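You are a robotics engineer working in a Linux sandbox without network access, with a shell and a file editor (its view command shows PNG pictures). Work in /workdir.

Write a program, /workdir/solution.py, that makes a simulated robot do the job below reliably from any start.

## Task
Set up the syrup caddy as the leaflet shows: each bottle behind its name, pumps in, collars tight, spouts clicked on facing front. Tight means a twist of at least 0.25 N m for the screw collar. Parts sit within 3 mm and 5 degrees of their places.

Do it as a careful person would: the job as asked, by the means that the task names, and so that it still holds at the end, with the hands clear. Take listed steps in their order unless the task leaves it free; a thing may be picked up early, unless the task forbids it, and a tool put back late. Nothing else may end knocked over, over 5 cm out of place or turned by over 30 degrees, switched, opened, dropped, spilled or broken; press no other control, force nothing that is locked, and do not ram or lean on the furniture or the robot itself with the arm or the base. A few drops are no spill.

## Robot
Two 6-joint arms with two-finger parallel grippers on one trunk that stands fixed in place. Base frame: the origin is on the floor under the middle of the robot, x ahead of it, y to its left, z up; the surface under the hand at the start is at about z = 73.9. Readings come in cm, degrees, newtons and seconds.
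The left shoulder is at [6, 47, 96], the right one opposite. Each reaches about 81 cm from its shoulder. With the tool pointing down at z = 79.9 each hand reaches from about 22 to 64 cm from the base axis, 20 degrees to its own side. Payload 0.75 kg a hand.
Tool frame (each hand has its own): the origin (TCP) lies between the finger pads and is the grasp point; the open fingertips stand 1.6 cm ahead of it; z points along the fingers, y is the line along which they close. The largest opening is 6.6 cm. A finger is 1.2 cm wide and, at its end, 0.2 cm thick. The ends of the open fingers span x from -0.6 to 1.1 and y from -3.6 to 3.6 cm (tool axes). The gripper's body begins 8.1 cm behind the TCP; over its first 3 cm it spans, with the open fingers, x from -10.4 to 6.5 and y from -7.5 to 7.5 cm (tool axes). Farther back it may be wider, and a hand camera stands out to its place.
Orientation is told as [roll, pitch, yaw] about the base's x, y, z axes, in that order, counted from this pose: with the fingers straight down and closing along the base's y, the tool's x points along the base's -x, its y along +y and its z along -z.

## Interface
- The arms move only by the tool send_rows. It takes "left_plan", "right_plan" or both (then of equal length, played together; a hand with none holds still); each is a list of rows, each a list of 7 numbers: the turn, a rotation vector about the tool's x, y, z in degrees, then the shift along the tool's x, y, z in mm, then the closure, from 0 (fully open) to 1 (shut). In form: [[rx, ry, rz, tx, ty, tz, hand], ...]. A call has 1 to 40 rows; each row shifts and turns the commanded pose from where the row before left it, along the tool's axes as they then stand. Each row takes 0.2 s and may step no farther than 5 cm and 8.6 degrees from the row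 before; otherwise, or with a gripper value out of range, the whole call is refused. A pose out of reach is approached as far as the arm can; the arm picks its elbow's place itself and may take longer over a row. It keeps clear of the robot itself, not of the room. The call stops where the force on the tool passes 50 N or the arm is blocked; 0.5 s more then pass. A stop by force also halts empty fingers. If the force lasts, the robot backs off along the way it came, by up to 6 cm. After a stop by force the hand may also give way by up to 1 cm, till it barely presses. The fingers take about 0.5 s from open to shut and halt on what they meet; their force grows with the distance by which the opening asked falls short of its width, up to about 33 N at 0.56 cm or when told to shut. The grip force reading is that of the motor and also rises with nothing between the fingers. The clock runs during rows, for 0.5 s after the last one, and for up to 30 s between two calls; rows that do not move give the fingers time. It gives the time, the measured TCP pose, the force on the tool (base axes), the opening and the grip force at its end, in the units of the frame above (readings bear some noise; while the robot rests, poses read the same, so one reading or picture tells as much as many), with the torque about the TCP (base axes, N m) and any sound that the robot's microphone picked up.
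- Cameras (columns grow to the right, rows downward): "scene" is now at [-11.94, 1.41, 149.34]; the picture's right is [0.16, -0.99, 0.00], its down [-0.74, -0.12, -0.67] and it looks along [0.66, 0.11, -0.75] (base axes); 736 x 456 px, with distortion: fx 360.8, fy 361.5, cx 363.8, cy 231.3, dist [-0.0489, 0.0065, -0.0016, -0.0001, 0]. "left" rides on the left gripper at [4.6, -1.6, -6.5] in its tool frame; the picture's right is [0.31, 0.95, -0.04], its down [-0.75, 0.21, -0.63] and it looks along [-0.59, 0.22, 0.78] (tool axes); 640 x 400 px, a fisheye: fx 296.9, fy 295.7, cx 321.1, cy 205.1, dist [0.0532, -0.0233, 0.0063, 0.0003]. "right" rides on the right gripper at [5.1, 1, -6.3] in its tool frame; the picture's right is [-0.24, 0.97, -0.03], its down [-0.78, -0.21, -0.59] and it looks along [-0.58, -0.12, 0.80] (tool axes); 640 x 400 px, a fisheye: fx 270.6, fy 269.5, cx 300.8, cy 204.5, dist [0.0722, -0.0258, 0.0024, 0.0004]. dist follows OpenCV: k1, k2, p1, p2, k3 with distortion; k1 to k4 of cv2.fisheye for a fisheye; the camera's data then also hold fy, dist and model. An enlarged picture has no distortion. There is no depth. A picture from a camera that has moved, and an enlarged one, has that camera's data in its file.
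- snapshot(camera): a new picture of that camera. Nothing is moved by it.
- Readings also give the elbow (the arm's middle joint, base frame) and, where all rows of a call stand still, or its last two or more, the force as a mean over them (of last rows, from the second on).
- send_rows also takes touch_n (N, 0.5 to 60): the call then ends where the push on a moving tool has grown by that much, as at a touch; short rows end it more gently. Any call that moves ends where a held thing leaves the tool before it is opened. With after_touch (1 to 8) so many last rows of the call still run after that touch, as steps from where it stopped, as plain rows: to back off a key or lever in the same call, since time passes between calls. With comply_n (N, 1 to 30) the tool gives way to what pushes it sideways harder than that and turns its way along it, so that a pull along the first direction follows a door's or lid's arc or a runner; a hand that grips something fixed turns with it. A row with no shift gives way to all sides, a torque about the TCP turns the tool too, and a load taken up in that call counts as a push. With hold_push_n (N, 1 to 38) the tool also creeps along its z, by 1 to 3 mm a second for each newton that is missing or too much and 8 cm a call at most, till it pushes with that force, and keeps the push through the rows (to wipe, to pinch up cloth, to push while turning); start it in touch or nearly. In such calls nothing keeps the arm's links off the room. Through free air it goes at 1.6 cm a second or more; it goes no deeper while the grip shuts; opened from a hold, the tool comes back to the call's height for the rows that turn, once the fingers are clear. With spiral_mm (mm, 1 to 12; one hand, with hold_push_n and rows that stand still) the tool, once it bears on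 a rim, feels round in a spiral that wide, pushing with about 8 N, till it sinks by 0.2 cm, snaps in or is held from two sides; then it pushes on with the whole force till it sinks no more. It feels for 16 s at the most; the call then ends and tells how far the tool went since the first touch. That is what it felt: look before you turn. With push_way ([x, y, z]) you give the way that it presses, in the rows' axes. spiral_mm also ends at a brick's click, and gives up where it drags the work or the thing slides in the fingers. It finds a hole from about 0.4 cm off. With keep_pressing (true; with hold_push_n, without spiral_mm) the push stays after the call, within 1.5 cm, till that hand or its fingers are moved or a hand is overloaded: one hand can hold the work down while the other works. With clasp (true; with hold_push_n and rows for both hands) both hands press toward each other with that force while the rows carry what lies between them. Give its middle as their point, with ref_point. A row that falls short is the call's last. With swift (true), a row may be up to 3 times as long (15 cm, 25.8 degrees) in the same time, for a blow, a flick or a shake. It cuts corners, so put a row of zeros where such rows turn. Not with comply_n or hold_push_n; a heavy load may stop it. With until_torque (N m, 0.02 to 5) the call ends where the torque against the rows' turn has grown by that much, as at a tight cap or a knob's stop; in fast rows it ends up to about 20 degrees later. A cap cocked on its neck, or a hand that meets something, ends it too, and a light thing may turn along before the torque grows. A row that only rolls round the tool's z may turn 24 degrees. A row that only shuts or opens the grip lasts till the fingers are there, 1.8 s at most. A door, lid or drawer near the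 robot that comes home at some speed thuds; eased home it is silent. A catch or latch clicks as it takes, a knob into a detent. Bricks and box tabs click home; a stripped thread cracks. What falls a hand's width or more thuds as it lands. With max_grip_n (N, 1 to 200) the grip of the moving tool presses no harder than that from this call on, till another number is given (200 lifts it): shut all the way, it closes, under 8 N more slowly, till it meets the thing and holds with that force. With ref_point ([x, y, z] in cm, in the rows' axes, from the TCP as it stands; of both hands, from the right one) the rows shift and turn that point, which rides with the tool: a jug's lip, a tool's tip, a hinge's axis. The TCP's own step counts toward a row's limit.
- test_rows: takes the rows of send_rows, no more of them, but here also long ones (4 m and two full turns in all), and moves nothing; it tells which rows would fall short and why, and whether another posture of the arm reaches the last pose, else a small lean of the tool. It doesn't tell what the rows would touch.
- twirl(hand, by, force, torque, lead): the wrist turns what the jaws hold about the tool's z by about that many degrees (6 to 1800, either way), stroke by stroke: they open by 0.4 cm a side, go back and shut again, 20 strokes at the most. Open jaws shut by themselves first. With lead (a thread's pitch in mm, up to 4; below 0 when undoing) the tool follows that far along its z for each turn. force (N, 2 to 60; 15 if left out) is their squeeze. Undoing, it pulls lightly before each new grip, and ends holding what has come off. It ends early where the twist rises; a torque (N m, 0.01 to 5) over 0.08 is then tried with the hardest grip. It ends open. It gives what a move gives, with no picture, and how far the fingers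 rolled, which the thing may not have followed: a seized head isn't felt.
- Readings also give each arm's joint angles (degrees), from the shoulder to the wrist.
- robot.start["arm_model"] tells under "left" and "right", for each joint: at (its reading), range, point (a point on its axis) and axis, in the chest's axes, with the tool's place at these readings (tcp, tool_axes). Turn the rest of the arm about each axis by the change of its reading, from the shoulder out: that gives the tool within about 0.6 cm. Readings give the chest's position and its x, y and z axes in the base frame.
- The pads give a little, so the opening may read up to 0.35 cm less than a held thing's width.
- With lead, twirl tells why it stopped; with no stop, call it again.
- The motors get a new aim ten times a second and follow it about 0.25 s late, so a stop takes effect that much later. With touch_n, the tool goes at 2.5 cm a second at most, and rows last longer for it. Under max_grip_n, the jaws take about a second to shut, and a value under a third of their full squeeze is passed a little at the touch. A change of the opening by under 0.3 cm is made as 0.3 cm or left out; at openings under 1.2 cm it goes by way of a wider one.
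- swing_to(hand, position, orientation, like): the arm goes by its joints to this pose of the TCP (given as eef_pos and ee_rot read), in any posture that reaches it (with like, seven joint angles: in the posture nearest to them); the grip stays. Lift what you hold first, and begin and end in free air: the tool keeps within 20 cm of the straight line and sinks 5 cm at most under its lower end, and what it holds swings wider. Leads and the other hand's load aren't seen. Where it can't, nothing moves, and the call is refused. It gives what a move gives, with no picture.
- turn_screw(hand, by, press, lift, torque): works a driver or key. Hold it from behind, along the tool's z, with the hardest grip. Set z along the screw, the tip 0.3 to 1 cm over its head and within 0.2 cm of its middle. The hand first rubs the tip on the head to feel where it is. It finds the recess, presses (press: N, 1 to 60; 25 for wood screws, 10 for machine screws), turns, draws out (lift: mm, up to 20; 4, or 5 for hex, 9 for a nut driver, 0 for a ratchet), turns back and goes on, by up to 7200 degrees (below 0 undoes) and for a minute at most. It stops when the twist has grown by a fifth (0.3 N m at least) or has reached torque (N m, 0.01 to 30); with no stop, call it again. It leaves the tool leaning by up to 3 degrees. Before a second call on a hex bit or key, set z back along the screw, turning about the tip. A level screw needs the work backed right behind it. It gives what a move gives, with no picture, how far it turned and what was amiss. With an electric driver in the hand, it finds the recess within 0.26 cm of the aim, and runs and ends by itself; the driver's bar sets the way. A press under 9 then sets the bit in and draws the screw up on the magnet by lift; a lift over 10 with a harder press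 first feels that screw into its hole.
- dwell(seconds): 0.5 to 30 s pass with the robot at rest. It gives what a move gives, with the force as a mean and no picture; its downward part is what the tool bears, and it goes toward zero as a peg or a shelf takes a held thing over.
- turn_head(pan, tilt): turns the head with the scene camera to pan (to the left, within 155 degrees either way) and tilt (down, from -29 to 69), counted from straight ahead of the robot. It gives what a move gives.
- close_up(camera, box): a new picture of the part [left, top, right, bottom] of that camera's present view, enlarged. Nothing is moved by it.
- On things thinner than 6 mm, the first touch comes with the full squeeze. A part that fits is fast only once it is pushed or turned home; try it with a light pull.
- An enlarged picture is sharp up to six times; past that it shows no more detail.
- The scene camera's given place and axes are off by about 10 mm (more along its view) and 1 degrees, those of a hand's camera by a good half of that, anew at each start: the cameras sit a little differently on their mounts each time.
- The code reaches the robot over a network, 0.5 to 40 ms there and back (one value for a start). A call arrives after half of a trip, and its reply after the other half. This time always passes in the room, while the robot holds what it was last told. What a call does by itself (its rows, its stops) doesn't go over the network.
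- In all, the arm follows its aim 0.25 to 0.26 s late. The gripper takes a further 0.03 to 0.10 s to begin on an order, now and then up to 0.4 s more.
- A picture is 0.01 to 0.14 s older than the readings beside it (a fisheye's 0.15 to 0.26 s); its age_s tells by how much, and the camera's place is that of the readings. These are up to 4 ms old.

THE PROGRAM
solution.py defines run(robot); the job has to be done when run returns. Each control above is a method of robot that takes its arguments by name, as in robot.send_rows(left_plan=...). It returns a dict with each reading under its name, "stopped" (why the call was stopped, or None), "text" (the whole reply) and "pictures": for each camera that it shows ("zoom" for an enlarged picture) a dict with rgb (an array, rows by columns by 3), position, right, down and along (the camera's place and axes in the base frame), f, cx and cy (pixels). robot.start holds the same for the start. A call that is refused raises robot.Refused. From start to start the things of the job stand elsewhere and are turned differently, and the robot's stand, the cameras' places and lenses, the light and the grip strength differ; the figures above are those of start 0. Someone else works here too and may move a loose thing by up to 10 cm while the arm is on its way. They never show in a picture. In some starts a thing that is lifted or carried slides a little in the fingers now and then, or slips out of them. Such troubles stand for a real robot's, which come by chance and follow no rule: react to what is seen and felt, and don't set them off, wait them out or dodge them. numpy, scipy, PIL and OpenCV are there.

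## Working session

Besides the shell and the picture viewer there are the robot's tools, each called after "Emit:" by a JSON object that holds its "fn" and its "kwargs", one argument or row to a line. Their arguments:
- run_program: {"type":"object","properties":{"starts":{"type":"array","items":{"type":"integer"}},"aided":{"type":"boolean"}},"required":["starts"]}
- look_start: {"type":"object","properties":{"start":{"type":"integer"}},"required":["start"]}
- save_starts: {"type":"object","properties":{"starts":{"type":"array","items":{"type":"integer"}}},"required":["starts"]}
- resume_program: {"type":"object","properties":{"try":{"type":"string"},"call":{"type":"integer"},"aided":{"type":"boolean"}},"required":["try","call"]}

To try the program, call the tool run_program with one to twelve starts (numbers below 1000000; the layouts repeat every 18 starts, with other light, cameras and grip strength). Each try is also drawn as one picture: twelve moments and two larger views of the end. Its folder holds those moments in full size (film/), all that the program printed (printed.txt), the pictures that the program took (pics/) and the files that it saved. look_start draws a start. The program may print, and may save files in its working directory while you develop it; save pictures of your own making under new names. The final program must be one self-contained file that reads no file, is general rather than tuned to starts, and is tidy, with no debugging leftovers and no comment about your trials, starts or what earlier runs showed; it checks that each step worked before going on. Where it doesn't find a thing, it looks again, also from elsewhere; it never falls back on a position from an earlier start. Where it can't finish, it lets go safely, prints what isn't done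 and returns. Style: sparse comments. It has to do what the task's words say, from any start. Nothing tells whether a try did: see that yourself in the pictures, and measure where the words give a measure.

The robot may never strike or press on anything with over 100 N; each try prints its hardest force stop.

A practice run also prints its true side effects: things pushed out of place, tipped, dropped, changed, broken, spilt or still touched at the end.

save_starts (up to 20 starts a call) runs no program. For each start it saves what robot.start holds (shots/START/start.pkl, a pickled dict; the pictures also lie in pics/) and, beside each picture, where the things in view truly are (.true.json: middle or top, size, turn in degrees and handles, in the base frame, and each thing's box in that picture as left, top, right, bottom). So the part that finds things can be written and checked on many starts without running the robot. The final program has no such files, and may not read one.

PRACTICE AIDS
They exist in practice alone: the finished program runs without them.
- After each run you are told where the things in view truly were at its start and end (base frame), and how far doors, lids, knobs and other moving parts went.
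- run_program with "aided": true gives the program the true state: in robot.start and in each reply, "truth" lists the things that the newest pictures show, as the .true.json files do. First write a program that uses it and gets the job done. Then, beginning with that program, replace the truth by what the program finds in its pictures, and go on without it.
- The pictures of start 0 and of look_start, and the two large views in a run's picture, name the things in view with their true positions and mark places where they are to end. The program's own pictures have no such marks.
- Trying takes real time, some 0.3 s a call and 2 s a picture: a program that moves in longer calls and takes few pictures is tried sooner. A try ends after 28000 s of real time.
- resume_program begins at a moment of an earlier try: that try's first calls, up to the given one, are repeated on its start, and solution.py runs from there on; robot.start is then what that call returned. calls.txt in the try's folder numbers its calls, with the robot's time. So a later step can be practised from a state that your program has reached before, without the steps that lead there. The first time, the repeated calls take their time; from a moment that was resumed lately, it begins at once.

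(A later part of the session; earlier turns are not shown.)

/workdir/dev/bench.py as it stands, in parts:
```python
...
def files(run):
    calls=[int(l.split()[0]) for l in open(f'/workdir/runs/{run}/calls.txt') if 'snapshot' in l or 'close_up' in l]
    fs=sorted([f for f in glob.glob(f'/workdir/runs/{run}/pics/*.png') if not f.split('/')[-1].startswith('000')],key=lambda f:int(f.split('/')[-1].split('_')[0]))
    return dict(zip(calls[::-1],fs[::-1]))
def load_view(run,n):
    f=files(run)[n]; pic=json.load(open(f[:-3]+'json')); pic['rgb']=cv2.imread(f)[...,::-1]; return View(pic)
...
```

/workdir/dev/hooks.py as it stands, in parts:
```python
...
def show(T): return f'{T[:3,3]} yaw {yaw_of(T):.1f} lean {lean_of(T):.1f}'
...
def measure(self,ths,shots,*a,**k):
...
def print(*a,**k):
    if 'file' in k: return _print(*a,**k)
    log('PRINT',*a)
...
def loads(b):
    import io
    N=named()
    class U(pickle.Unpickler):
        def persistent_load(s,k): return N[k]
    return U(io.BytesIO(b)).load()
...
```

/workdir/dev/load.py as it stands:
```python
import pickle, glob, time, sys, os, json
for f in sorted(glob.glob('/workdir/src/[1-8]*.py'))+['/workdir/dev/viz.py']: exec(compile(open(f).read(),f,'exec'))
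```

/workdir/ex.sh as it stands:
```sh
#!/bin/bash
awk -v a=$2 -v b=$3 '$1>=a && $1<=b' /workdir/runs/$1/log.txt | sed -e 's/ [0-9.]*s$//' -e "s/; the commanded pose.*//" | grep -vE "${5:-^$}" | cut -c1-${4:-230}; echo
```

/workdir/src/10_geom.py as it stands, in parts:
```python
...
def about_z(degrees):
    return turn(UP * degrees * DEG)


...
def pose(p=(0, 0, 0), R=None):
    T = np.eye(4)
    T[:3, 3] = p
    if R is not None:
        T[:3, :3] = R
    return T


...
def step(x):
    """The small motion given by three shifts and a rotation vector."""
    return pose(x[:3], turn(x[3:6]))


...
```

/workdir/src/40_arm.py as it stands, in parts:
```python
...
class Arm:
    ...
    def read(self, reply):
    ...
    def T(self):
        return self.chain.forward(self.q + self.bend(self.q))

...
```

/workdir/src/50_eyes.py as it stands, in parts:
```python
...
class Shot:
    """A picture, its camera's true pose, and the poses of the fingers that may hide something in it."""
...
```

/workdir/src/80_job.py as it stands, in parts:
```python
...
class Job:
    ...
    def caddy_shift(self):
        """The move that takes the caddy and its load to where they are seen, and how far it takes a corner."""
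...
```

```bash
cd /workdir && ./ex.sh 031_start201 176 206 250; ./ex.sh 031_start208 178 215 220 | head -50
```

```text
178 see caddy_shift caddy 2 [178] sc 0.76 seen 0.93 x [-0.02 0.02 0. ] [0. 0. 0.2] [30.94 -7.88 73.66] yaw -0.6 lean 0.0 | true [30.6 -7.9 73.7] yaw -1 tilt 0
179 refresh 2 lost []
180 syrup_colour [105.32 37.37 48.77]
182 choose 0.99 left slant 25.0 pick 24.99 place 25.0 [30.96 -7.9 74.69] yaw -0.8 lean 0.0
182 TAKE
186 see see_near bottle 1 [186] sc 0.74 seen 0.97 x [0.13 -0.37 0.23] [-0.5 0. 0.8] [55.52 20.84 74.53] yaw 4.5 lean 0.5 | true [54.9 21.3 74.6] yaw 94 tilt 0
190 glide [[21 -5 30] [-4 -9 -4] [-4 -2 -11]]
190 settle [-0.04 -0.02 -0.11]
191 jaws 0 2.66
193 see see_held bottle 1 [193] sc 0.58 seen 0.84 x [0.01 -0.02 0.02] [-0. 0.1 -0.1] [55.52 20.9 77.07] yaw 4.9 lean 0.5 | true [54.9 21.3 77.1] yaw 94 tilt 0
193 PUT_ON 1
193 route 21 [[53, 21, 90], [46, 19, 90], [44, 10, 91], [42, 1, 92], [40, -8, 94], [31, -8, 94]]
194 send_rows {'stopped': 'stopped in row 31 (left hand): the arm was blocked
195 PRINT add_part: the left arm was stopped: stopped in row 31 (left hand): the arm was blocked
196 SET_DOWN
196 route 17 [[38, -4, 91], [41, 5, 91], [44, 14, 91], [49, 21, 91], [55, 21, 91]]
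198 see see_held bottle 1 [198] sc 0.59 seen 0.86 x [0.01 0. -0.02] [-0. -3. 0.2] [55.87 20.39 78. ] yaw 4.2 lean 3.1 | true [55. 21. 77.9] yaw 94 tilt 3
205 glide [[-17 0 -36] [3 -12 2] [-8 6 -19] [7 -5 22] [-6 0 -8] [15 -4 7]]
205 lower True [0.18 -0.06 -0.03] [1.9 -1.4 -3.3]

178 syrup_colour [50.86 44.22 52.18]
180 choose 0.69 right slant 25.0 pick 24.77 place 25.0 [30.18 -15.39 74.7 ] yaw 0.6 lean 0.0
180 TAKE
184 see see_near bottle 1 [184] sc 0.73 seen 0.82 x [0.08 -0.01 -0.03] [0.2 -0.5 -0.2] [43. -3.81 73.66] yaw 30.0 lean 0.3 | true [43.5 -3.9 73.7] yaw -150 tilt 0
188 glide [[-1 3 14] [2 9 9] [8 -2 -11]]
188 settle [0.08 -0.02 -0.11]
189 jaws 0 2.37
191 see see_held bottle 1 [191] sc 0.70 seen 0.80 x [0.09 -0.07 0. ] [-0. 0.4 -0.6] [43.16 -3.91 76.76] yaw 30.5 lean 0.7 | true [43.8 -4. 76.7] yaw -149 tilt 1
191 PUT_ON 0
191 route 10 [[42, -6, 89], [40, -13, 92], [32, -15, 93]]
192 send_rows {'stopped': 'stopped in row 9 (right hand): the held thing left the tool
193 PRINT add_part: the right arm was stopped: stopped in row 9 (right hand): the held thing left the tool
195 jaws 1.6 1.59
198 ADD_PART bottle 1 t 300.9
199 see caddy_shift caddy 1 [199] sc 0.79 seen 1.00 x [-0.03 0.01 0. ] [0. 0. -0.] [30.08 -7.49 73.74] yaw 0.5 lean 0.0 | true [30.6 -7.6 73.7] yaw 0 tilt 0
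201 refresh 3 lost [('bottle', array([43.16, -3.91, 76.76]))]
202 scan bottle 0 of 1 rests 1 pic 202
202 scan bottle 0 of 1 rests 1 pic 202
203 scan bottle 0 of 1 rests 1 pic 203
203 scan bottle 0 of 1 rests 1 pic 203
204 scan bottle 0 of 1 rests 1 pic 204
204 scan bottle 0 of 1 rests 1 pic 204
205 scan bottle 0 of 1 rests 1 pic 205
205 scan bottle 0 of 1 rests 1 pic 205
206 scan bottle 0 of 1 rests 1 pic 206
206 scan bottle 0 of 1 rests 1 pic 206
207 scan bottle 0 of 1 rests 1 pic 207
207 scan bottle 0 of 1 rests 1 pic 207
208 see seated bottle 1 [208] sc 0.12 seen 0.86 x [0.03 -0.09 0.12] [0. -0. -2.7] [30.22 -15.48 74.82] yaw 177.9 lean 0.0 | true [36.7 -12.8 73.5] yaw -180 tilt 45
209 see seated bottle 1 [209] sc 0.10 seen 0.88 x [0.06 0.08 0.08] [-0. -0. 0.4] [30.17 -7.43 74.79] yaw -179.1 lean 0.0 | true [36.7 -12.8 73.5] yaw -180 tilt 45
210 see seated bottle 1 [210] sc 0.13 seen 0.89 x [0.05 -0.02 0.09] [-0. -0. 0.2] [30.08 0.36 74.79] yaw -179.3 lean 0.0 | true [36.7 -12.8 73.5] yaw -180 tilt 45
211 syrup_colour [106.87 25.77 11.15]
213 choose 1.0 left slant 25.0 pick 25.09 place 25.0 [30.03 0.38 74.7 ] yaw 0.6 lean 0.0
213 TAKE
```

```bash
cd /workdir && cat mont.py | head -20; ls runs/031_start208/pics | sed -n 40,75p | grep png | tr '\n' ' '; cat src/50_eyes.py
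```

```text
import sys, cv2, numpy as np
import os
if os.path.exists(sys.argv[1]): os.remove(sys.argv[1])
out=sys.argv[1]; n=int(sys.argv[2]); fs=sys.argv[3:]
sc=1
if fs[0].startswith('s='): sc=float(fs[0][2:]); fs=fs[1:]
ims=[cv2.imread(f) for f in fs]
if sc!=1: ims=[cv2.resize(i,None,fx=sc,fy=sc,interpolation=cv2.INTER_AREA if sc<1 else cv2.INTER_CUBIC) for i in ims]
h=max(i.shape[0] for i in ims); w=max(i.shape[1] for i in ims)
rows=(len(ims)+n-1)//n
G=np.zeros((rows*h,n*w,3),np.uint8)
for k,i in enumerate(ims):
    i=i.copy()
    p=fs[k].split('/')
    lab=p[-1][:-4] if len(p)<3 or len(set(f.rsplit('/',1)[0] for f in fs))==1 else p[1]+' '+p[-1][:-4]
    cv2.putText(i,lab,(3,12),0,0.42,(0,0,0),3);cv2.putText(i,lab,(3,12),0,0.42,(0,255,255),1)
    G[k//n*h:k//n*h+i.shape[0],k%n*w:k%n*w+i.shape[1]]=i
cv2.imwrite(out,G)
033_right.png 037_right.png 040_right.png 046_zoom.png 047_scene.png 052_right.png 085_zoom.png 091_left.png 095_left.png 099_left.png 102_left.png 106_left.png 109_left.png 114_zoom.png 120_right.png 124_right.png 127_right.png 131_right.png class Thing:
    def __init__(self, shape, T):
        self.shape, self.T = shape, T

    @property
    def at(self):
        return self.T[:3, 3]


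class Shot:
    """A picture, its camera's true pose, and the poses of the fingers that may hide something in it."""

    def __init__(self, view, T, fingers):
        self.view, self.T, self.fingers = view, T, fingers
        self.back = inv(T)

    def pixel(self, points):
        return self.view.project(apply(self.back, points))

    def colour(self, points):
        return self.view.sample(self.pixel(points))

    def on_level(self, uv, z):
        rays = self.view.rays(uv) @ self.T[:3, :3].T
        return self.T[:3, 3] + rays * (z - self.T[2, 3]) / rays[..., 2:]


def finger_poses(T, gap):
    return [T @ np.diag([1.0, side, 1, 1]) @ pose([0, gap / 2, 0]) for side in (-1, 1)]


class Eyes:
    """Takes pictures, measures things in them, and works out the errors of the arms and cameras from the caddy."""

    SCENE_SPREAD = np.array([0.8, 0.8, 1.5, 0.015, 0.015, 0.015])
    ARM_SPREAD = np.r_[np.array([0.8, 0.8, 0.6, 2.5, 1.5, 2.5, 0, 0.05, 0.05, 0.5, 0.4, 0]) * DEG,
                       0.03, 0.03, 0.05, 0.005, 0.005, 0.004]
    STANCE_SPREAD = np.array([4, 4, 0.2])

    def __init__(self, robot, arms):
        self.robot, self.arms = robot, arms
        self.scene_error, self.size, self.table = np.zeros(6), 1.0, 73.9
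        self.stances, self.sightings = [], []

    def face(self, pan, tilt):
        self.robot.turn_head(pan=pan, tilt=tilt)
        self.whole = View(self.robot.snapshot(camera="scene")["pictures"]["scene"])
        self.lenses = {arm: View(self.robot.start["pictures"][arm.hand]) for arm in self.arms}

    def enlarged(self, camera, lens, T, point, half, aspect):
        P = apply(inv(T), point)
        size = np.array([lens.w, lens.h])
        extent = half * lens.f[0] / (norm(P) if lens.model == "fisheye" else P[2]) * np.array([1, aspect])
        extent *= min(1.0, (size / 2 / extent).min())
        middle = np.clip(lens.project(P), extent, size - extent)
        corners = [int(v) for v in np.rint(np.r_[middle - extent, middle + extent])]
        return View(self.robot.close_up(camera=camera, box=corners)["pictures"]["zoom"])

    def scene(self, point=None, half=None):
        if point is None:
            view = View(self.robot.snapshot(camera="scene")["pictures"]["scene"])
        else:
            view = self.enlarged("scene", self.whole, self.whole.T @ step(self.scene_error), point, half, 0.62)
        fingers = [F for arm in self.arms if not arm.parked for F in finger_poses(arm.T, arm.gap)]
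        return Shot(view, view.T @ step(self.scene_error), fingers)

    def hand(self, arm, point=None, half=None):
        T = arm.camera(arm.q, arm.cal)
        if point is None:
            view = View(self.robot.snapshot(camera=arm.hand)["pictures"][arm.hand])
        else:
            view = self.enlarged(arm.hand, self.lenses[arm], T, point, half, 1.0)
        return Shot(view, T, finger_poses(arm.T, arm.gap))

    def screens(self, shot, T, things, margin):
        """Those of the things that may stand between the camera and what lies at T."""
        eye = shot.T[:3, 3]
        sight = unit(T[:3, 3] - eye)
        return [(shot.view, t.shape, shot.back @ t.T @ scaled(self.size), 0) for t in things
                if norm(np.cross(t.at - eye, sight)) < np.abs(t.shape.points).max() * 1.5 + margin]

    def measure(self, things, shots, spread, reach=None, screens=(), pivot=None, guesses=None, **options):
        """Fits things as one body, moved about the pivot; the fit's move takes them to where they are seen."""
        lead, size = things[0], scaled(self.size)
        pivot = pose(apply(lead.T @ size, lead.shape.core)) if pivot is None else pivot
        leaps = [np.eye(4)] if guesses is None else [T @ inv(lead.T) for T in guesses]
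        hiding = [(s.view, FINGER, s.back @ F, 0) for s in shots for F in s.fingers]
        for s in shots:
            hiding += self.screens(s, pivot, [t for t in screens if t not in things], np.abs(lead.shape.points).max())

        def moved(leap, x):
            about = pose(apply(leap, pivot[:3, 3]), pivot[:3, :3])
            return about @ step(x) @ inv(about) @ leap

        def sights(leap, x):
            move = moved(leap, x)
            return [(s.view, t.shape, s.back @ move @ t.T @ size, 1) for s in shots for t in things] + hiding

        trials = [functools.partial(sights, leap) for leap in leaps]
        fit = search(trials, spread, reach, **options) if reach else Fit(trials[0], spread)
        fit.move = moved(leaps[fit.guess], fit.x)
        fit.T = fit.move @ lead.T
        return fit

    def locate(self, part, shot, spread, reach, screens, pivot=None, **options):
        """Measures one part; a spout's thin nozzle is also sought to either side."""
        screens = [thing for thing in screens if thing is not part]
        fit = self.measure([part], [shot], spread, reach, screens, pivot, **options)
        turned = [Thing(SPOUT, fit.T @ pose(R=about_z(yaw))) for yaw in range(-30, 31, 3) if part.shape is SPOUT]
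        others = [self.measure([thing], [shot], spread, None, screens, pivot) for thing in turned]
        return max([fit] + [f for f in others if f.seen > fit.seen - 0.05 and f.score > fit.score + 0.03], key=lambda f: f.worth)

    def find_fingers(self, arm, views):
        """Sets the camera's place on the hand by the outlines of the open fingers."""
        def sights(mount, x):
            return [(view, FINGER, F, 1) for view, gap in views for F in finger_poses(inv(mount @ step(x)), gap)]

        mounts = [arm.mount @ pose(UP * z) for z in (0, -1.4, 1.4)]
        fit = search([functools.partial(sights, mount) for mount in mounts], [0.4, 0.4, 0.8, 0.007, 0.007, 0.007],
                     {0: 1.3, 1: 1.3, 2: 0.7}, keep=4)
        if fit.score < 0.5:
            raise Trouble(f"the {arm.hand} camera does not show its fingers")
        arm.mount = mounts[fit.guess] @ step(fit.x)

    def note(self, shot, fit, arm=None):
        """Keeps where the caddy, in its latest stance, lay in a picture."""
        seen = shot.back @ fit.T
        seen[:3, 3] /= self.size
        floor = np.diag([0.03, 0.03, 0.03, 0.002, 0.002, 0.002]) ** 2
        trust = np.linalg.cholesky(np.linalg.inv(fit.doubt + floor)).T
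        self.sightings.append((len(self.stances) - 1, arm, arm.q if arm else shot.view.T, inv(seen), trust))

    def calibrate(self):
        """Gives the caddy's latest pose."""
        spread = np.r_[0.7, 0.04, self.SCENE_SPREAD, self.ARM_SPREAD, self.ARM_SPREAD,
                       np.tile(self.STANCE_SPREAD, len(self.stances))]

        def unpack(z):
            x = z * spread
            stances = [pose([*T[:2, 3] + d[:2], 73.9 + x[0]], about_z(yaw_of(T) + d[2] / DEG))
                       for T, d in zip(self.stances, x[44:].reshape(-1, 3))]
            return 1.01 + x[1], x[2:8], dict(zip(self.arms, (x[8:26], x[26:44]))), stances

        @functools.lru_cache(maxsize=200)
        def camera(i, errors):
            _, arm, reading, _, _ = self.sightings[i]
            return inv(arm.camera(reading, np.array(errors)) if arm else reading @ step(errors))

        def misses(z):
            size, scene_error, cals, stances = unpack(z)
            out = [z]
            for i, (stance, arm, _, seen, trust) in enumerate(self.sightings):
                M = camera(i, tuple(cals[arm] if arm else scene_error)) @ stances[stance]
                M[:3, 3] /= size
                M = seen @ M
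                miss = trust @ np.r_[M[:3, 3], cv2.Rodrigues(M[:3, :3])[0].ravel()]
                out.append(miss / (1 + miss @ miss / 16) ** 0.3)
            return np.concatenate(out)

        z = least_squares(misses, np.zeros(len(spread)), method="lm", ftol=1e-4).x
        self.size, self.scene_error, cals, stances = unpack(z)
        self.table = stances[-1][2, 3]
        for arm in self.arms:
            arm.cal = cals[arm]
        return stances[-1]
```

```bash
cd /workdir && cat dev/ov.py | head -40; python dev/ov.py 031_start208 2 0.7 208r 203r; python - <<'E'
import cv2,glob
a=cv2.imread('pics/a.png'); b=cv2.imread('runs/030_start210/pics/571_zoom.png'); print(a.shape,b.shape)
import numpy as np
b=cv2.resize(b,(a.shape[0],a.shape[0]))
cv2.imwrite('pics/a.png',np.hstack([a,b]))
E
```

```text
# usage: ov.py RUN ncols scale n1 n2 ...   draws the fitted outlines on a run's pictures
exec(open('/workdir/dev/load.py').read())
def load_view(run,n):
    calls=[int(l.split()[0]) for l in open(f'/workdir/runs/{run}/calls.txt') if 'snapshot' in l or 'close_up' in l]
    fs=sorted([f for f in glob.glob(f'/workdir/runs/{run}/pics/*.png') if not f.split('/')[-1].startswith('000')],key=lambda f:int(f.split('/')[-1].split('_')[0]))
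    f=dict(zip(calls[::-1],fs[::-1]))[n]; pic=json.load(open(f[:-3]+'json')); pic['rgb']=cv2.imread(f)[...,::-1]; return View(pic)
def shape_named(n): return [v for v in globals().values() if isinstance(v,Shape) and type(v).__name__==n][0]
if __name__=='__main__':
    run=sys.argv[1]; K=pickle.load(open(f'/workdir/runs/{run}/fits.pkl','rb')); ims=[]; k=float(sys.argv[3])
    if os.path.exists('/workdir/pics/a.png'): os.remove('/workdir/pics/a.png')
    for a in sys.argv[4:]:
        n=int(a.rstrip('r')); v=load_view(run,n); im=cv2.resize(v.rgb[...,::-1].astype(np.uint8),None,fx=k,fy=k,interpolation=cv2.INTER_AREA)
        for m,S in K:
            if m!=n or a.endswith('r'): continue
            for o in outlines([(v,shape_named(a),M,w) for a,M,w in S],5):
                off,good=o.match(np.zeros(len(o.uv)),1.0)
                for (x,y),g in zip(o.uv,good): cv2.circle(im,(int(((x+.5)*k-.5)*16),int(((y+.5)*k-.5)*16)),18,(0,255,255) if g>.2 else (255,0,255),-1,cv2.LINE_AA,4)
        cv2.putText(im,str(n),(3,14),0,.5,(0,0,0),3); cv2.putText(im,str(n),(3,14),0,.5,(0,255,255)); ims.append(im)
    grid(ims,int(sys.argv[2]),'/workdir/pics/a.png')
(318, 1030, 3) (640, 640, 3)
```

View /workdir/pics/a.png

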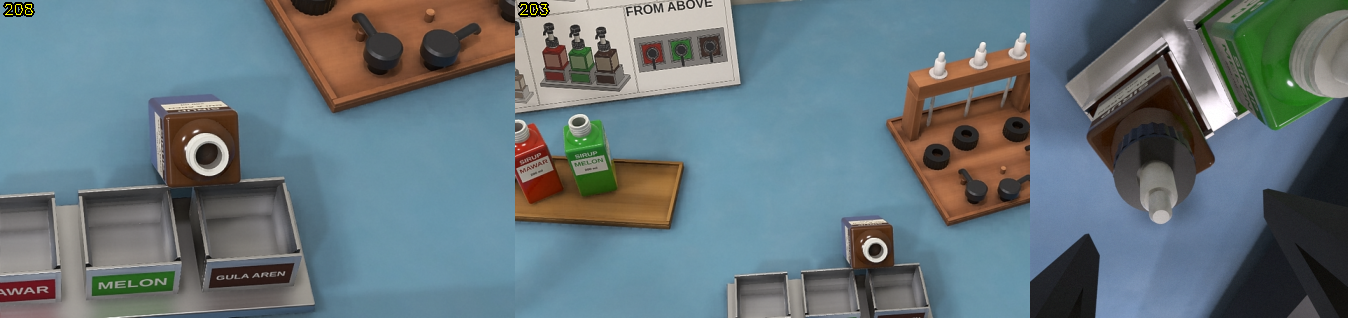

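```bash
cd /workdir && cat src/30_fit.py; sed -n 1,75p src/20_view.py; cat dev/bench.py
```

```text
class Outline:
    """The visible edge points of a shape that stands at M in a camera's frame."""

    def __init__(self, view, shape, M, others=()):
        eye = inv(M)[:3, 3]
        rows = shape.edges(eye)
        rows = rows[~hidden(shape.solids, eye, rows[:, :3], -0.04)]
        self.total = max(rows[:, 10].sum(), 1e-6)
        P = apply(M, rows[:, :3])
        keep = view.sees(view.project(P)) & (P[:, 2] > 0.5)
        for other, N in others:
            N = inv(N)
            keep &= ~hidden(other.solids, N[:3, 3], apply(N, P), 0.08)
        rows = rows[keep]
        self.view, self.points, self.kind, self.weight = view, rows[:, :3], rows[:, 9], rows[:, 10]
        self.uv = view.project(P[keep])
        self.tangent = unit(view.project(apply(M, self.points + 0.01 * rows[:, 3:6])) - self.uv)
        self.normal = self.tangent[:, ::-1] * [1, -1]
        outward = view.project(apply(M, self.points + 0.01 * rows[:, 6:9])) - self.uv
        self.normal[(outward * self.normal).sum(1) < 0] *= -1

    def scan(self, reach):
        """Edge strength, 0 to 1, at each pixel across the outline."""
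        t = np.arange(-reach - 2, reach + 3.0)
        at = self.uv[:, None] + t[:, None] * self.normal[:, None]
        colour = np.mean([self.view.sample(at + k * self.tangent[:, None]) for k in (-2, -1, 0, 1, 2)], 0)
        inner, outer = colour[:, :-2], colour[:, 2:]
        slope = np.linalg.norm(inner - outer, axis=2)
        contrast = np.linalg.norm(np.log((inner + 15) / (outer + 15)), axis=2)[:, 1:-1]
        kind = self.kind[:, None]
        whiter = inner.min(2) - outer.min(2)
        slope[(kind == LIGHT) & (whiter < 0)] = 0
        slope[(kind == TINT) & (whiter > 0)] = 0
        slope[(kind == DARK) & (inner.max(2) > outer.max(2))] = 0
        a, b, c = slope[:, :-2], slope[:, 1:-1], slope[:, 2:]
        peak = (b > a) & (b >= c) & (contrast > 0.04)
        self.offset = t[2:-2] + np.clip(0.5 * (a - c) / np.minimum(a - 2 * b + c, -1e-9), -0.5, 0.5)
        self.strength = np.where(peak, contrast / (contrast + 0.1), 0)

    def moved(self, M):
        return ((self.view.project(apply(M, self.points)) - self.uv) * self.normal).sum(1)

    def match(self, moved, width):
        """For each point the likeliest edge of the picture, and how well it agrees."""
        good = self.strength * np.exp(-0.5 * ((self.offset - moved[:, None]) / width) ** 2)
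        best = good.argmax(1)
        rows = np.arange(len(best))
        return self.offset[rows, best], good[rows, best]


def outlines(sights, reach=0):
    """sights: (view, shape, pose in the camera, weight); those of no weight only hide others."""
    found = []
    for i, (view, shape, M, weight) in enumerate(sights):
        if weight > 0:
            o = Outline(view, shape, M, [s[1:3] for j, s in enumerate(sights) if j != i and s[0] is view])
            o.index, o.weight, o.total = i, o.weight * weight, o.total * weight
            if len(o.points):
                found.append(o)
                if reach:
                    o.scan(reach)
    return found


def slopes(sights, x, spread, lines):
    """How far the outlines have moved at x, and how they move with each parameter's spread."""
    def moved(y):
        now = sights(y)
        return np.concatenate([o.moved(now[o.index][2]) for o in lines])

    base = moved(x)
    J = np.zeros((len(base), len(x)))
    for k in np.flatnonzero(spread):
        J[:, k] = (moved(x + np.eye(len(x))[k] * spread[k] * 1e-3) - base) * 1e3
    return base, J


class Fit:
    """Moves parameters x (zero beforehand, give or take spread) till the shapes' edges lie on the pictures'."""

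    def __init__(self, sights, spread, x=None, widths=(5, 3, 2, 1.3, 1.0)):
        spread = np.asarray(spread, float)
        x = np.zeros(len(spread)) if x is None else np.array(x, float)
        safe = np.where(spread > 0, spread, 1)
        self.x, self.score, self.seen, self.guess, self.doubt = x, 0.0, 0.0, 0, np.diag(spread ** 2)
        for width in widths:
            lines = outlines(sights(x), int(2.5 * width + 2))
            if not lines:
                return
            _, J = slopes(sights, x, spread, lines)
            weight = np.concatenate([o.weight for o in lines])
            cuts = np.cumsum([len(o.weight) for o in lines])[:-1]
            dz = np.zeros(len(x))
            for _ in range(6):
                pairs = [o.match(m, width) for o, m in zip(lines, np.split(J @ dz, cuts))]
                offset, good = map(np.concatenate, zip(*pairs))
                w = weight * good / (1.5 * width) ** 2
                H = J.T @ (J * w[:, None]) + np.eye(len(x))
                dz = np.linalg.solve(H, J.T @ (w * offset) - x / safe * (spread > 0))
            x = x + dz * spread
        self.x = x
        self.score = float(weight @ good / weight.sum())
        self.seen = float(weight.sum() / sum(o.total for o in lines))
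        self.doubt = np.linalg.inv(H) * np.outer(spread, spread)

    @property
    def worth(self):
        return self.score * (0.7 + 0.3 * self.seen)


def edge_field(view, blur):
    """Per pixel: the doubled direction of colour edges, and the ways in which it gets whiter and brighter."""
    if blur not in view.fields:
        def slope(a):
            return [cv2.Sobel(a, cv2.CV_32F, *d, scale=0.25) for d in ((1, 0), (0, 1))]

        colour = np.log(cv2.GaussianBlur(view.rgb, (0, 0), 1.1) + 30)
        gx, gy = slope(colour)
        xx, yy, xy = (gx * gx).sum(2), (gy * gy).sum(2), (gx * gy).sum(2)
        maps = [(xx - yy) / (xx + yy + 0.006), 2 * xy / (xx + yy + 0.006)]
        for level in (colour.min(2), colour.max(2)):
            gx, gy = slope(level)
            size = np.hypot(gx, gy)
            maps += [g * size / (size * size + 0.005) for g in (gx, gy)]
        view.fields[blur] = np.dstack([cv2.GaussianBlur(m * view.usable, (0, 0), blur) * view.usable for m in maps])
    return view.fields[blur]


def sweep(sights, reach, blur, keep):
    """The best-looking parameters on a grid; reach tells how far each one is varied."""
    axes = list(reach)
    lines = outlines(sights(np.zeros(6)))
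    if not lines:
        return []
    nudged = [sights(np.eye(6)[k] * reach[k] * 0.01) for k in axes]
    flows = [np.stack([o.view.project(apply(n[o.index][2], o.points)) - o.uv for n in nudged], 0) * 100 for o in lines]
    pixels = np.sqrt((np.concatenate(flows, 1) ** 2).sum(2).mean(1))
    counts = np.ceil(pixels / (1.3 * blur))
    counts = np.ceil(counts * min(1.0, (20000 / np.prod(2 * counts + 1)) ** (1 / len(axes))))
    trials = np.stack(np.meshgrid(*[np.arange(-n, n + 1) / max(n, 1) for n in counts]), -1).reshape(-1, len(axes))
    total = np.zeros(len(trials))
    for o, flow in zip(lines, flows):
        field = edge_field(o.view, blur)
        (nx, ny), kind = o.normal.T, o.kind
        white, dark = (kind == TINT) * 1.0 - (kind == LIGHT), kind == DARK
        plain = np.where(kind == ANY, 1.0, 0.5)
        wanted = np.stack([plain * (nx * nx - ny * ny), plain * 2 * nx * ny,
                           white * nx, white * ny, dark * nx, dark * ny], 1) * o.weight[:, None]
        for i in range(0, len(trials), 500):
            u, v = [np.clip(o.uv[:, k] + 0.5 + trials[i:i + 500] @ flow[..., k], 0, top - 1).astype(int)
                    for k, top in enumerate((o.view.w, o.view.h))]
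            found = field.reshape(-1, 6).take(v * o.view.w + u, 0)
            total[i:i + 500] += found.reshape(len(u), -1) @ wanted.ravel().astype(np.float32)
    total /= sum(0.7 * o.weight.sum() + 0.3 * o.total for o in lines)
    best = []
    for _ in range(keep):
        i = total.argmax()
        if total[i] <= 0:
            break
        x = np.zeros(6)
        x[axes] = trials[i] * [reach[k] for k in axes]
        best.append((total[i], x))
        total[np.linalg.norm((trials - trials[i]) * pixels, axis=1) < 2.5 * blur] = 0
    return best


def search(guesses, spread, reach, blur=3.0, keep=3):
    """The best fit that begins with a sweep round one of the guesses; its guess tells which."""
    found = sorted(((value, i, x) for i, sights in enumerate(guesses) for value, x in sweep(sights, reach, blur, keep)),
                   key=lambda c: -c[0])
    fits, starts = [], [c for c in found[:keep] if c[0] > 0.6 * found[0][0]]
    for _, i, x in starts + [(0, 0, None)] * (len(guesses) == 1 or not starts):
        fits.append(Fit(guesses[i], spread, x, (4, 2.5, 1.5, 1.0)))
        fits[-1].guess = i
    return max(fits, key=lambda fit: fit.worth)
class View:
    """A picture with its lens; T is the camera's pose as the robot tells it."""

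    def __init__(self, pic):
        self.rgb = np.asarray(pic["rgb"], np.float32)
        self.h, self.w = self.rgb.shape[:2]
        self.f = np.array([pic["f"], pic.get("fy", pic["f"])])
        self.c = np.array([pic["cx"], pic["cy"]])
        self.model, self.dist = pic.get("model"), pic.get("dist")
        u, _, vt = np.linalg.svd(np.array([pic["right"], pic["down"], pic["along"]]).T)
        self.T = pose(pic["position"], u @ vt)
        self.smooth = cv2.GaussianBlur(self.rgb, (0, 0), 0.8)
        self.fields = {}
        self.usable = np.zeros((self.h, self.w), np.uint8)
        self.usable[3:-3, 3:-3] = 1
        if self.model == "fisheye":
            v, u = np.mgrid[:self.h, :self.w]
            radius = np.hypot(u - self.c[0], v - self.c[1])
            lit = radius[self.smooth.max(2) > 25]
            self.usable[radius > np.percentile(lit, 99.9) - 6] = 0

    def project(self, P):
        x, y, z = P[..., 0], P[..., 1], P[..., 2]
        k = self.dist
        if self.model == "fisheye":
            r = np.hypot(x, y) + 1e-9
            t = np.minimum(np.arctan2(r, z), 1.6)
            t2 = t * t
            g = t * (1 + t2 * (k[0] + t2 * (k[1] + t2 * (k[2] + t2 * k[3])))) / r
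            a, b = x * g, y * g
        else:
            z = np.maximum(z, 1e-3)
            a, b = x / z, y / z
            if k is not None:
                r2 = np.minimum(a * a + b * b, 4.0)
                g = 1 + r2 * (k[0] + r2 * (k[1] + r2 * k[4]))
                a, b = (a * g + 2 * k[2] * a * b + k[3] * (r2 + 2 * a * a),
                        b * g + 2 * k[3] * a * b + k[2] * (r2 + 2 * b * b))
        return np.stack([a, b], -1) * self.f + self.c

    def rays(self, uv):
        ab = (np.asarray(uv, float) - self.c) / self.f
        if self.model == "fisheye":
            k, r = self.dist, np.linalg.norm(ab, axis=-1, keepdims=True) + 1e-9
            t = r
            for _ in range(8):
                t2 = t * t
                t = r / (1 + t2 * (k[0] + t2 * (k[1] + t2 * (k[2] + t2 * k[3]))))
            return np.concatenate([ab / r * np.sin(t), np.cos(t)], -1)
        P = np.concatenate([ab, np.ones_like(ab[..., :1])], -1)
        if self.dist is not None:
            for _ in range(8):
                P[..., :2] += (uv - self.project(P)) / self.f
        return unit(P)

    def sees(self, uv):
        u, v = np.rint(np.clip(uv, 0, [self.w - 1, self.h - 1])).astype(int).T
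        return self.usable[v, u].T > 0

    def sample(self, uv, image=None):
        image = self.smooth if image is None else image
        flat = np.clip(uv, -9, 9999).reshape(-1, 2).astype(np.float32)
        grid = np.resize(flat, (-(-len(flat) // 512), 512, 2))
        out = cv2.remap(image, grid, None, cv2.INTER_LINEAR, borderMode=cv2.BORDER_REPLICATE)
        return out.reshape(-1, *image.shape[2:])[:len(flat)].reshape(*uv.shape[:-1], *image.shape[2:])


class Hull:
    def __init__(self, corners):
        self.planes = np.unique(ConvexHull(corners).equations.round(6), axis=0)

    def span(self, eye, d, skin):
        """Where the rays eye + t d enter and leave the solid, grown by skin."""
        rate = d @ self.planes[:, :3].T + 1e-12
        t = (skin - self.planes[:, 3] - self.planes[:, :3] @ eye) / rate
# replays recorded fits offline
exec(open('/workdir/dev/load.py').read())
exec(open('/workdir/dev/hooks.py').read()); Eyes.measure=_measure; Eyes.locate=_locate; print=_print
import functools
@functools.lru_cache(None)
def files(run):
    calls=[int(l.split()[0]) for l in open(f'/workdir/runs/{run}/calls.txt') if 'snapshot' in l or 'close_up' in l]
    fs=sorted([f for f in glob.glob(f'/workdir/runs/{run}/pics/*.png') if not f.split('/')[-1].startswith('000')],key=lambda f:int(f.split('/')[-1].split('_')[0]))
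    return dict(zip(calls[::-1],fs[::-1]))
def load_view(run,n):
    f=files(run)[n]; pic=json.load(open(f[:-3]+'json')); pic['rgb']=cv2.imread(f)[...,::-1]; return View(pic)
def records(runs,caller,name):
    for d in sorted(sum([glob.glob(f'/workdir/runs/{r}_start*') for r in runs],[])):
        run=d.split('/')[-1]
        for b in pickle.load(open(d+'/bench.pkl','rb')):
            c,size,ths,shots,a,k,truth=loads(b)
            if c==caller and ths[0].shape.name==name:
                for s in shots: s.view=load_view(run,s.n)
                e=Eyes(None,None); e.size=size
                yield run,e,ths,shots,list(a),k,truth
def draw(e,ths,shot,fit,screens=(),k=1.0,tag=''):
    v=shot.view; im=cv2.resize(v.rgb[...,::-1].astype(np.uint8),None,fx=k,fy=k,interpolation=cv2.INTER_AREA)
    S=[(v,t.shape,shot.back@fit.move@t.T@scaled(e.size),1) for t in ths]+[(v,FINGER,shot.back@F,0) for F in shot.fingers]+[(v,t.shape,shot.back@t.T@scaled(e.size),0) for t in screens if t not in ths]
    pts=[]
    for o in outlines(S,5):
        off,good=o.match(np.zeros(len(o.uv)),1.0); pts.append(o.uv*k)
        for (x,y),g in zip(o.uv,good): cv2.circle(im,(int(((x+.5)*k-.5)*16),int(((y+.5)*k-.5)*16)),16,(0,255,255) if g>.2 else (255,0,255),-1,cv2.LINE_AA,4)
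    return im,np.vstack(pts)
```

```bash
cd /workdir && cat dev/slips.py dev/s1.py; for c in "see_collar collar" "seated collar" "seated pump" "seated spout" "seated bottle" "put_on pump" "put_on collar" "put_on bottle" "put_on caddy" "face_front spout" "see_held bottle" "see_held pump" "see_held collar" "see_held spout" "see_near bottle" "see_near pump" "see_near collar" "see_near spout" "caddy_shift caddy"; do echo -n "$c: "; cat runs/02[37]_start*/log.txt runs/031_start2{01,10}/log.txt | grep "see $c" | sed -e 's/.* sc \([0-9.]*\) .*/\1/' | sort -n | awk '{a[NR]=$1} END{printf "n=%d low:",NR; for(i=1;i<=10;i++) printf " %s",a[i]; print " med " a[int(NR/2)]}'; done
```

```text
SLIPS={}
def start_no(): return int(os.getcwd().split('_start')[-1].split('_')[0])
_carry=Job.carry
CARRIED={}
def carry(self,end,rise):
    arm,part=self.held.arm,self.held.part; name=part.shape.name; CARRIED[name]=CARRIED.get(name,0)+1
    share=SLIPS.get(start_no(),{}).get((name,CARRIED[name]))
    if share is None: return _carry(self,end,rise)
    part.T=arm.T@self.held.grip; r=self.planner.route(arm,part,up(self.held.tool_for(end),rise)); n=int(share*len(r))
    if n: arm.move(*r[:n],speed=2.5)
    log('PRINT FORCED SLIP',name,show(arm.T@self.held.grip)); arm.jaws(arm.gap+1); arm.send([],rest=2); arm.jaws(0); self.eyes.scene()
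    log('PRINT now',[(t['centre'],t['tilt']) for t in things(PX.truth,NAMES[type(part.shape).__name__]) if 'size' in t])
    raise Trouble('the held thing left the tool')
Job.carry=carry
SLIPS.update({101:{('bottle',1):0.0,('bottle',3):0.5,('collar',1):0.0,('spout',1):0.0},102:{('bottle',2):0.8,('collar',2):0.3},103:{('bottle',1):1.0,('spout',2):0.3},
104:{('pump',1):0.0},105:{('pump',2):0.4},106:{('pump',3):0.9},107:{('collar',1):0.6,('spout',1):0.6},108:{('collar',3):0.95,('spout',3):0.95},109:{('pump',1):0.6,('spout',1):0.8}})
see_collar collar: n=116 low: 0.44 0.47 0.48 0.48 0.48 0.48 0.49 0.49 0.49 0.50 med 0.57
seated collar: n=62 low: 0.25 0.25 0.26 0.27 0.54 0.55 0.56 0.57 0.58 0.59 med 0.63
seated pump: n=62 low: 0.50 0.53 0.55 0.55 0.57 0.57 0.58 0.58 0.59 0.60 med 0.63
seated spout: n=68 low: 0.10 0.10 0.10 0.10 0.10 0.11 0.11 0.11 0.11 0.11 med 0.65
seated bottle: n=77 low: 0.08 0.12 0.12 0.12 0.12 0.13 0.13 0.13 0.13 0.14 med 0.66
put_on pump: n=62 low: 0.35 0.36 0.40 0.40 0.40 0.41 0.41 0.42 0.43 0.43 med 0.49
put_on collar: n=54 low: 0.38 0.40 0.44 0.44 0.46 0.46 0.46 0.46 0.48 0.48 med 0.58
put_on bottle: n=62 low: 0.71 0.71 0.72 0.72 0.72 0.72 0.73 0.73 0.73 0.73 med 0.77
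put_on caddy: n=68 low: 0.00 0.00 0.41 0.45 0.46 0.47 0.48 0.49 0.50 0.52 med 0.62
face_front spout: n=71 low: 0.57 0.58 0.58 0.58 0.61 0.61 0.62 0.62 0.62 0.63 med 0.66
see_held bottle: n=213 low: 0.38 0.38 0.44 0.44 0.45 0.45 0.46 0.47 0.47 0.48 med 0.61
see_held pump: n=156 low: 0.36 0.42 0.43 0.44 0.44 0.44 0.46 0.46 0.46 0.46 med 0.61
see_held collar: n=128 low: 0.33 0.37 0.47 0.48 0.55 0.56 0.56 0.56 0.61 0.62 med 0.71
see_held spout: n=117 low: 0.34 0.38 0.39 0.42 0.43 0.43 0.44 0.51 0.52 0.53 med 0.67
see_near bottle: n=9 low: 0.61 0.66 0.69 0.69 0.71 0.72 0.73 0.73 0.74  med 0.69
see_near pump: n=6 low: 0.61 0.63 0.64 0.64 0.66 0.68     med 0.64
see_near collar: n=6 low: 0.68 0.69 0.69 0.75 0.77 0.79     med 0.69
see_near spout: n=6 low: 0.66 0.68 0.69 0.72 0.73 0.73     med 0.69
caddy_shift caddy: n=412 low: 0.55 0.56 0.58 0.58 0.58 0.59 0.59 0.60 0.60 0.61 med 0.71
```

```bash
cd /workdir && cat > t2.py <<'E'
exec(open('/workdir/dev/bench.py').read())
job=loads(open('runs/031_start210/ck_collar2.pkl','rb').read())[0]
e=job.eyes
def shot_of(run,n):
    v=load_view(run,n); return Shot(v,v.T@step(e.scene_error),[])
print(sorted(files('030_start210'))[-12:])
for n in sorted(files('030_start210'))[-6:]:
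    s=shot_of('030_start210',n)
    if s.T[2,3]<130: continue
    e.scene=lambda *a,**k: s
    m,l=job.caddy_shift(); print(n,l,show(m@job.world.caddy.T))
    caddy,things_=job.world.caddy,job.world.things
    fit=e.measure([caddy]+[s[0] for s in job.stacks],[s],[3,3,0,0,0,.2],{0:11,1:11,5:.1},things_,guesses=[caddy.T@pose(R=about_z(y)) for y in range(-60,61,12)],blur=4)
    print(fit.score,fit.seen,show(fit.T))
E
python t2.py; grep -n "close_up\|twirl" runs/030_start210/calls.txt | tail -12
```

```text
[394, 398, 399, 409, 416, 418, 431, 442, 446, 497, 501, 520]
446 inf [29.81 -7.42 74.87] yaw -0.3 lean 0.0
0.4156474413536814 0.7652187213215051 [25.87 -5.82 74.87] yaw -41.7 lean 0.0
501 inf [29.81 -7.42 74.87] yaw -0.3 lean 0.0
0.41031233776538983 0.7679227941176471 [25.86 -5.94 74.87] yaw -41.4 lean 0.0
398:398 591.3 s close_up
399:399 591.6 s close_up
409:409 599.9 s close_up
416:416 609.5 s close_up
418:418 614.4 s close_up
431:431 632.3 s close_up
437:437 724.4 s twirl
442:442 729.1 s close_up
446:446 737.5 s close_up
497:497 850.2 s close_up
501:501 858.3 s close_up
520:520 887.4 s close_up
```

```bash
cd /workdir && grep -h "twirl" runs/02[0-7]_start*/log.txt runs/031*/log.txt | sed 's/^[0-9]* //' | cut -c1-200 | sort | uniq -c | sort -rn | head -20; ./ex.sh 031_start210 417 441 230; for s in 200 201 202 203 204 205 206 207 208 209 210 211; do awk '{if($4=="twirl") printf "%d ", $2-p; p=$2}' runs/030_start$s/calls.txt; echo -n "| "; done
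```

```text
     66 twirl {'fingers rolled': 400.0, 'strokes': 4}
      5 twirl {'fingers rolled': 400.0, 'strokes': 6}
      5 twirl {'fingers rolled': 400.0, 'strokes': 5}
      2 twirl {'fingers rolled': 400.0, 'strokes': 7}
      1 twirl {'fingers rolled': 352.0, 'strokes': 7}
      1 twirl {'fingers rolled': 338.0, 'strokes': 5}
      1 twirl {'fingers rolled': 261.0, 'strokes': 5}
417 jaws 5.5 5.46
419 see seated collar 1 [419] sc 0.59 seen 0.73 x [-0.03 -0.03 0.08] [0. -0. -0.] [29.92 -0.18 86.39] yaw 179.7 lean 0.0 | true [30.7 -0.5 86.2] yaw 162 tilt 0
419 TIGHTEN 2
423 glide [[14 12 -1] [-1 -2 8] [-2 -18 -18]]
424 settle [0.08 0.02 0.04]
425 twirl {'fingers rolled': 261.0, 'strokes': 5}
428 jaws 5.5 5.38
430 see see_collar collar 1 [430] sc 0.51 seen 0.76 x [0.05 0.24 0.17] [-0.2 -0.2 0. ] [29.97 0.05 86.12] yaw 179.7 lean 0.3 | true [30.7 -0.2 86. ] yaw -98 tilt 0
437 glide [[-1 6 0] [0 9 10] [2 -7 5]]
437 settle [0.02 -0.07 0.05]
438 jaws 0 3.12
439 press 18 [1.6 2.4 17.9] [-0.1 0.05 0. ] [30.02 -0.01 87.59]
440 roll 120 True 60.62 0.03 11.3 87.41

72 30 29 | 29 29 42 | 42 30 30 | 38 30 30 | 57 30 45 | 72 31 30 | 58 30 42 | 62 35 42 | 30 30 30 | 43 35 36 | 81 | 30 35 30 | 
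```

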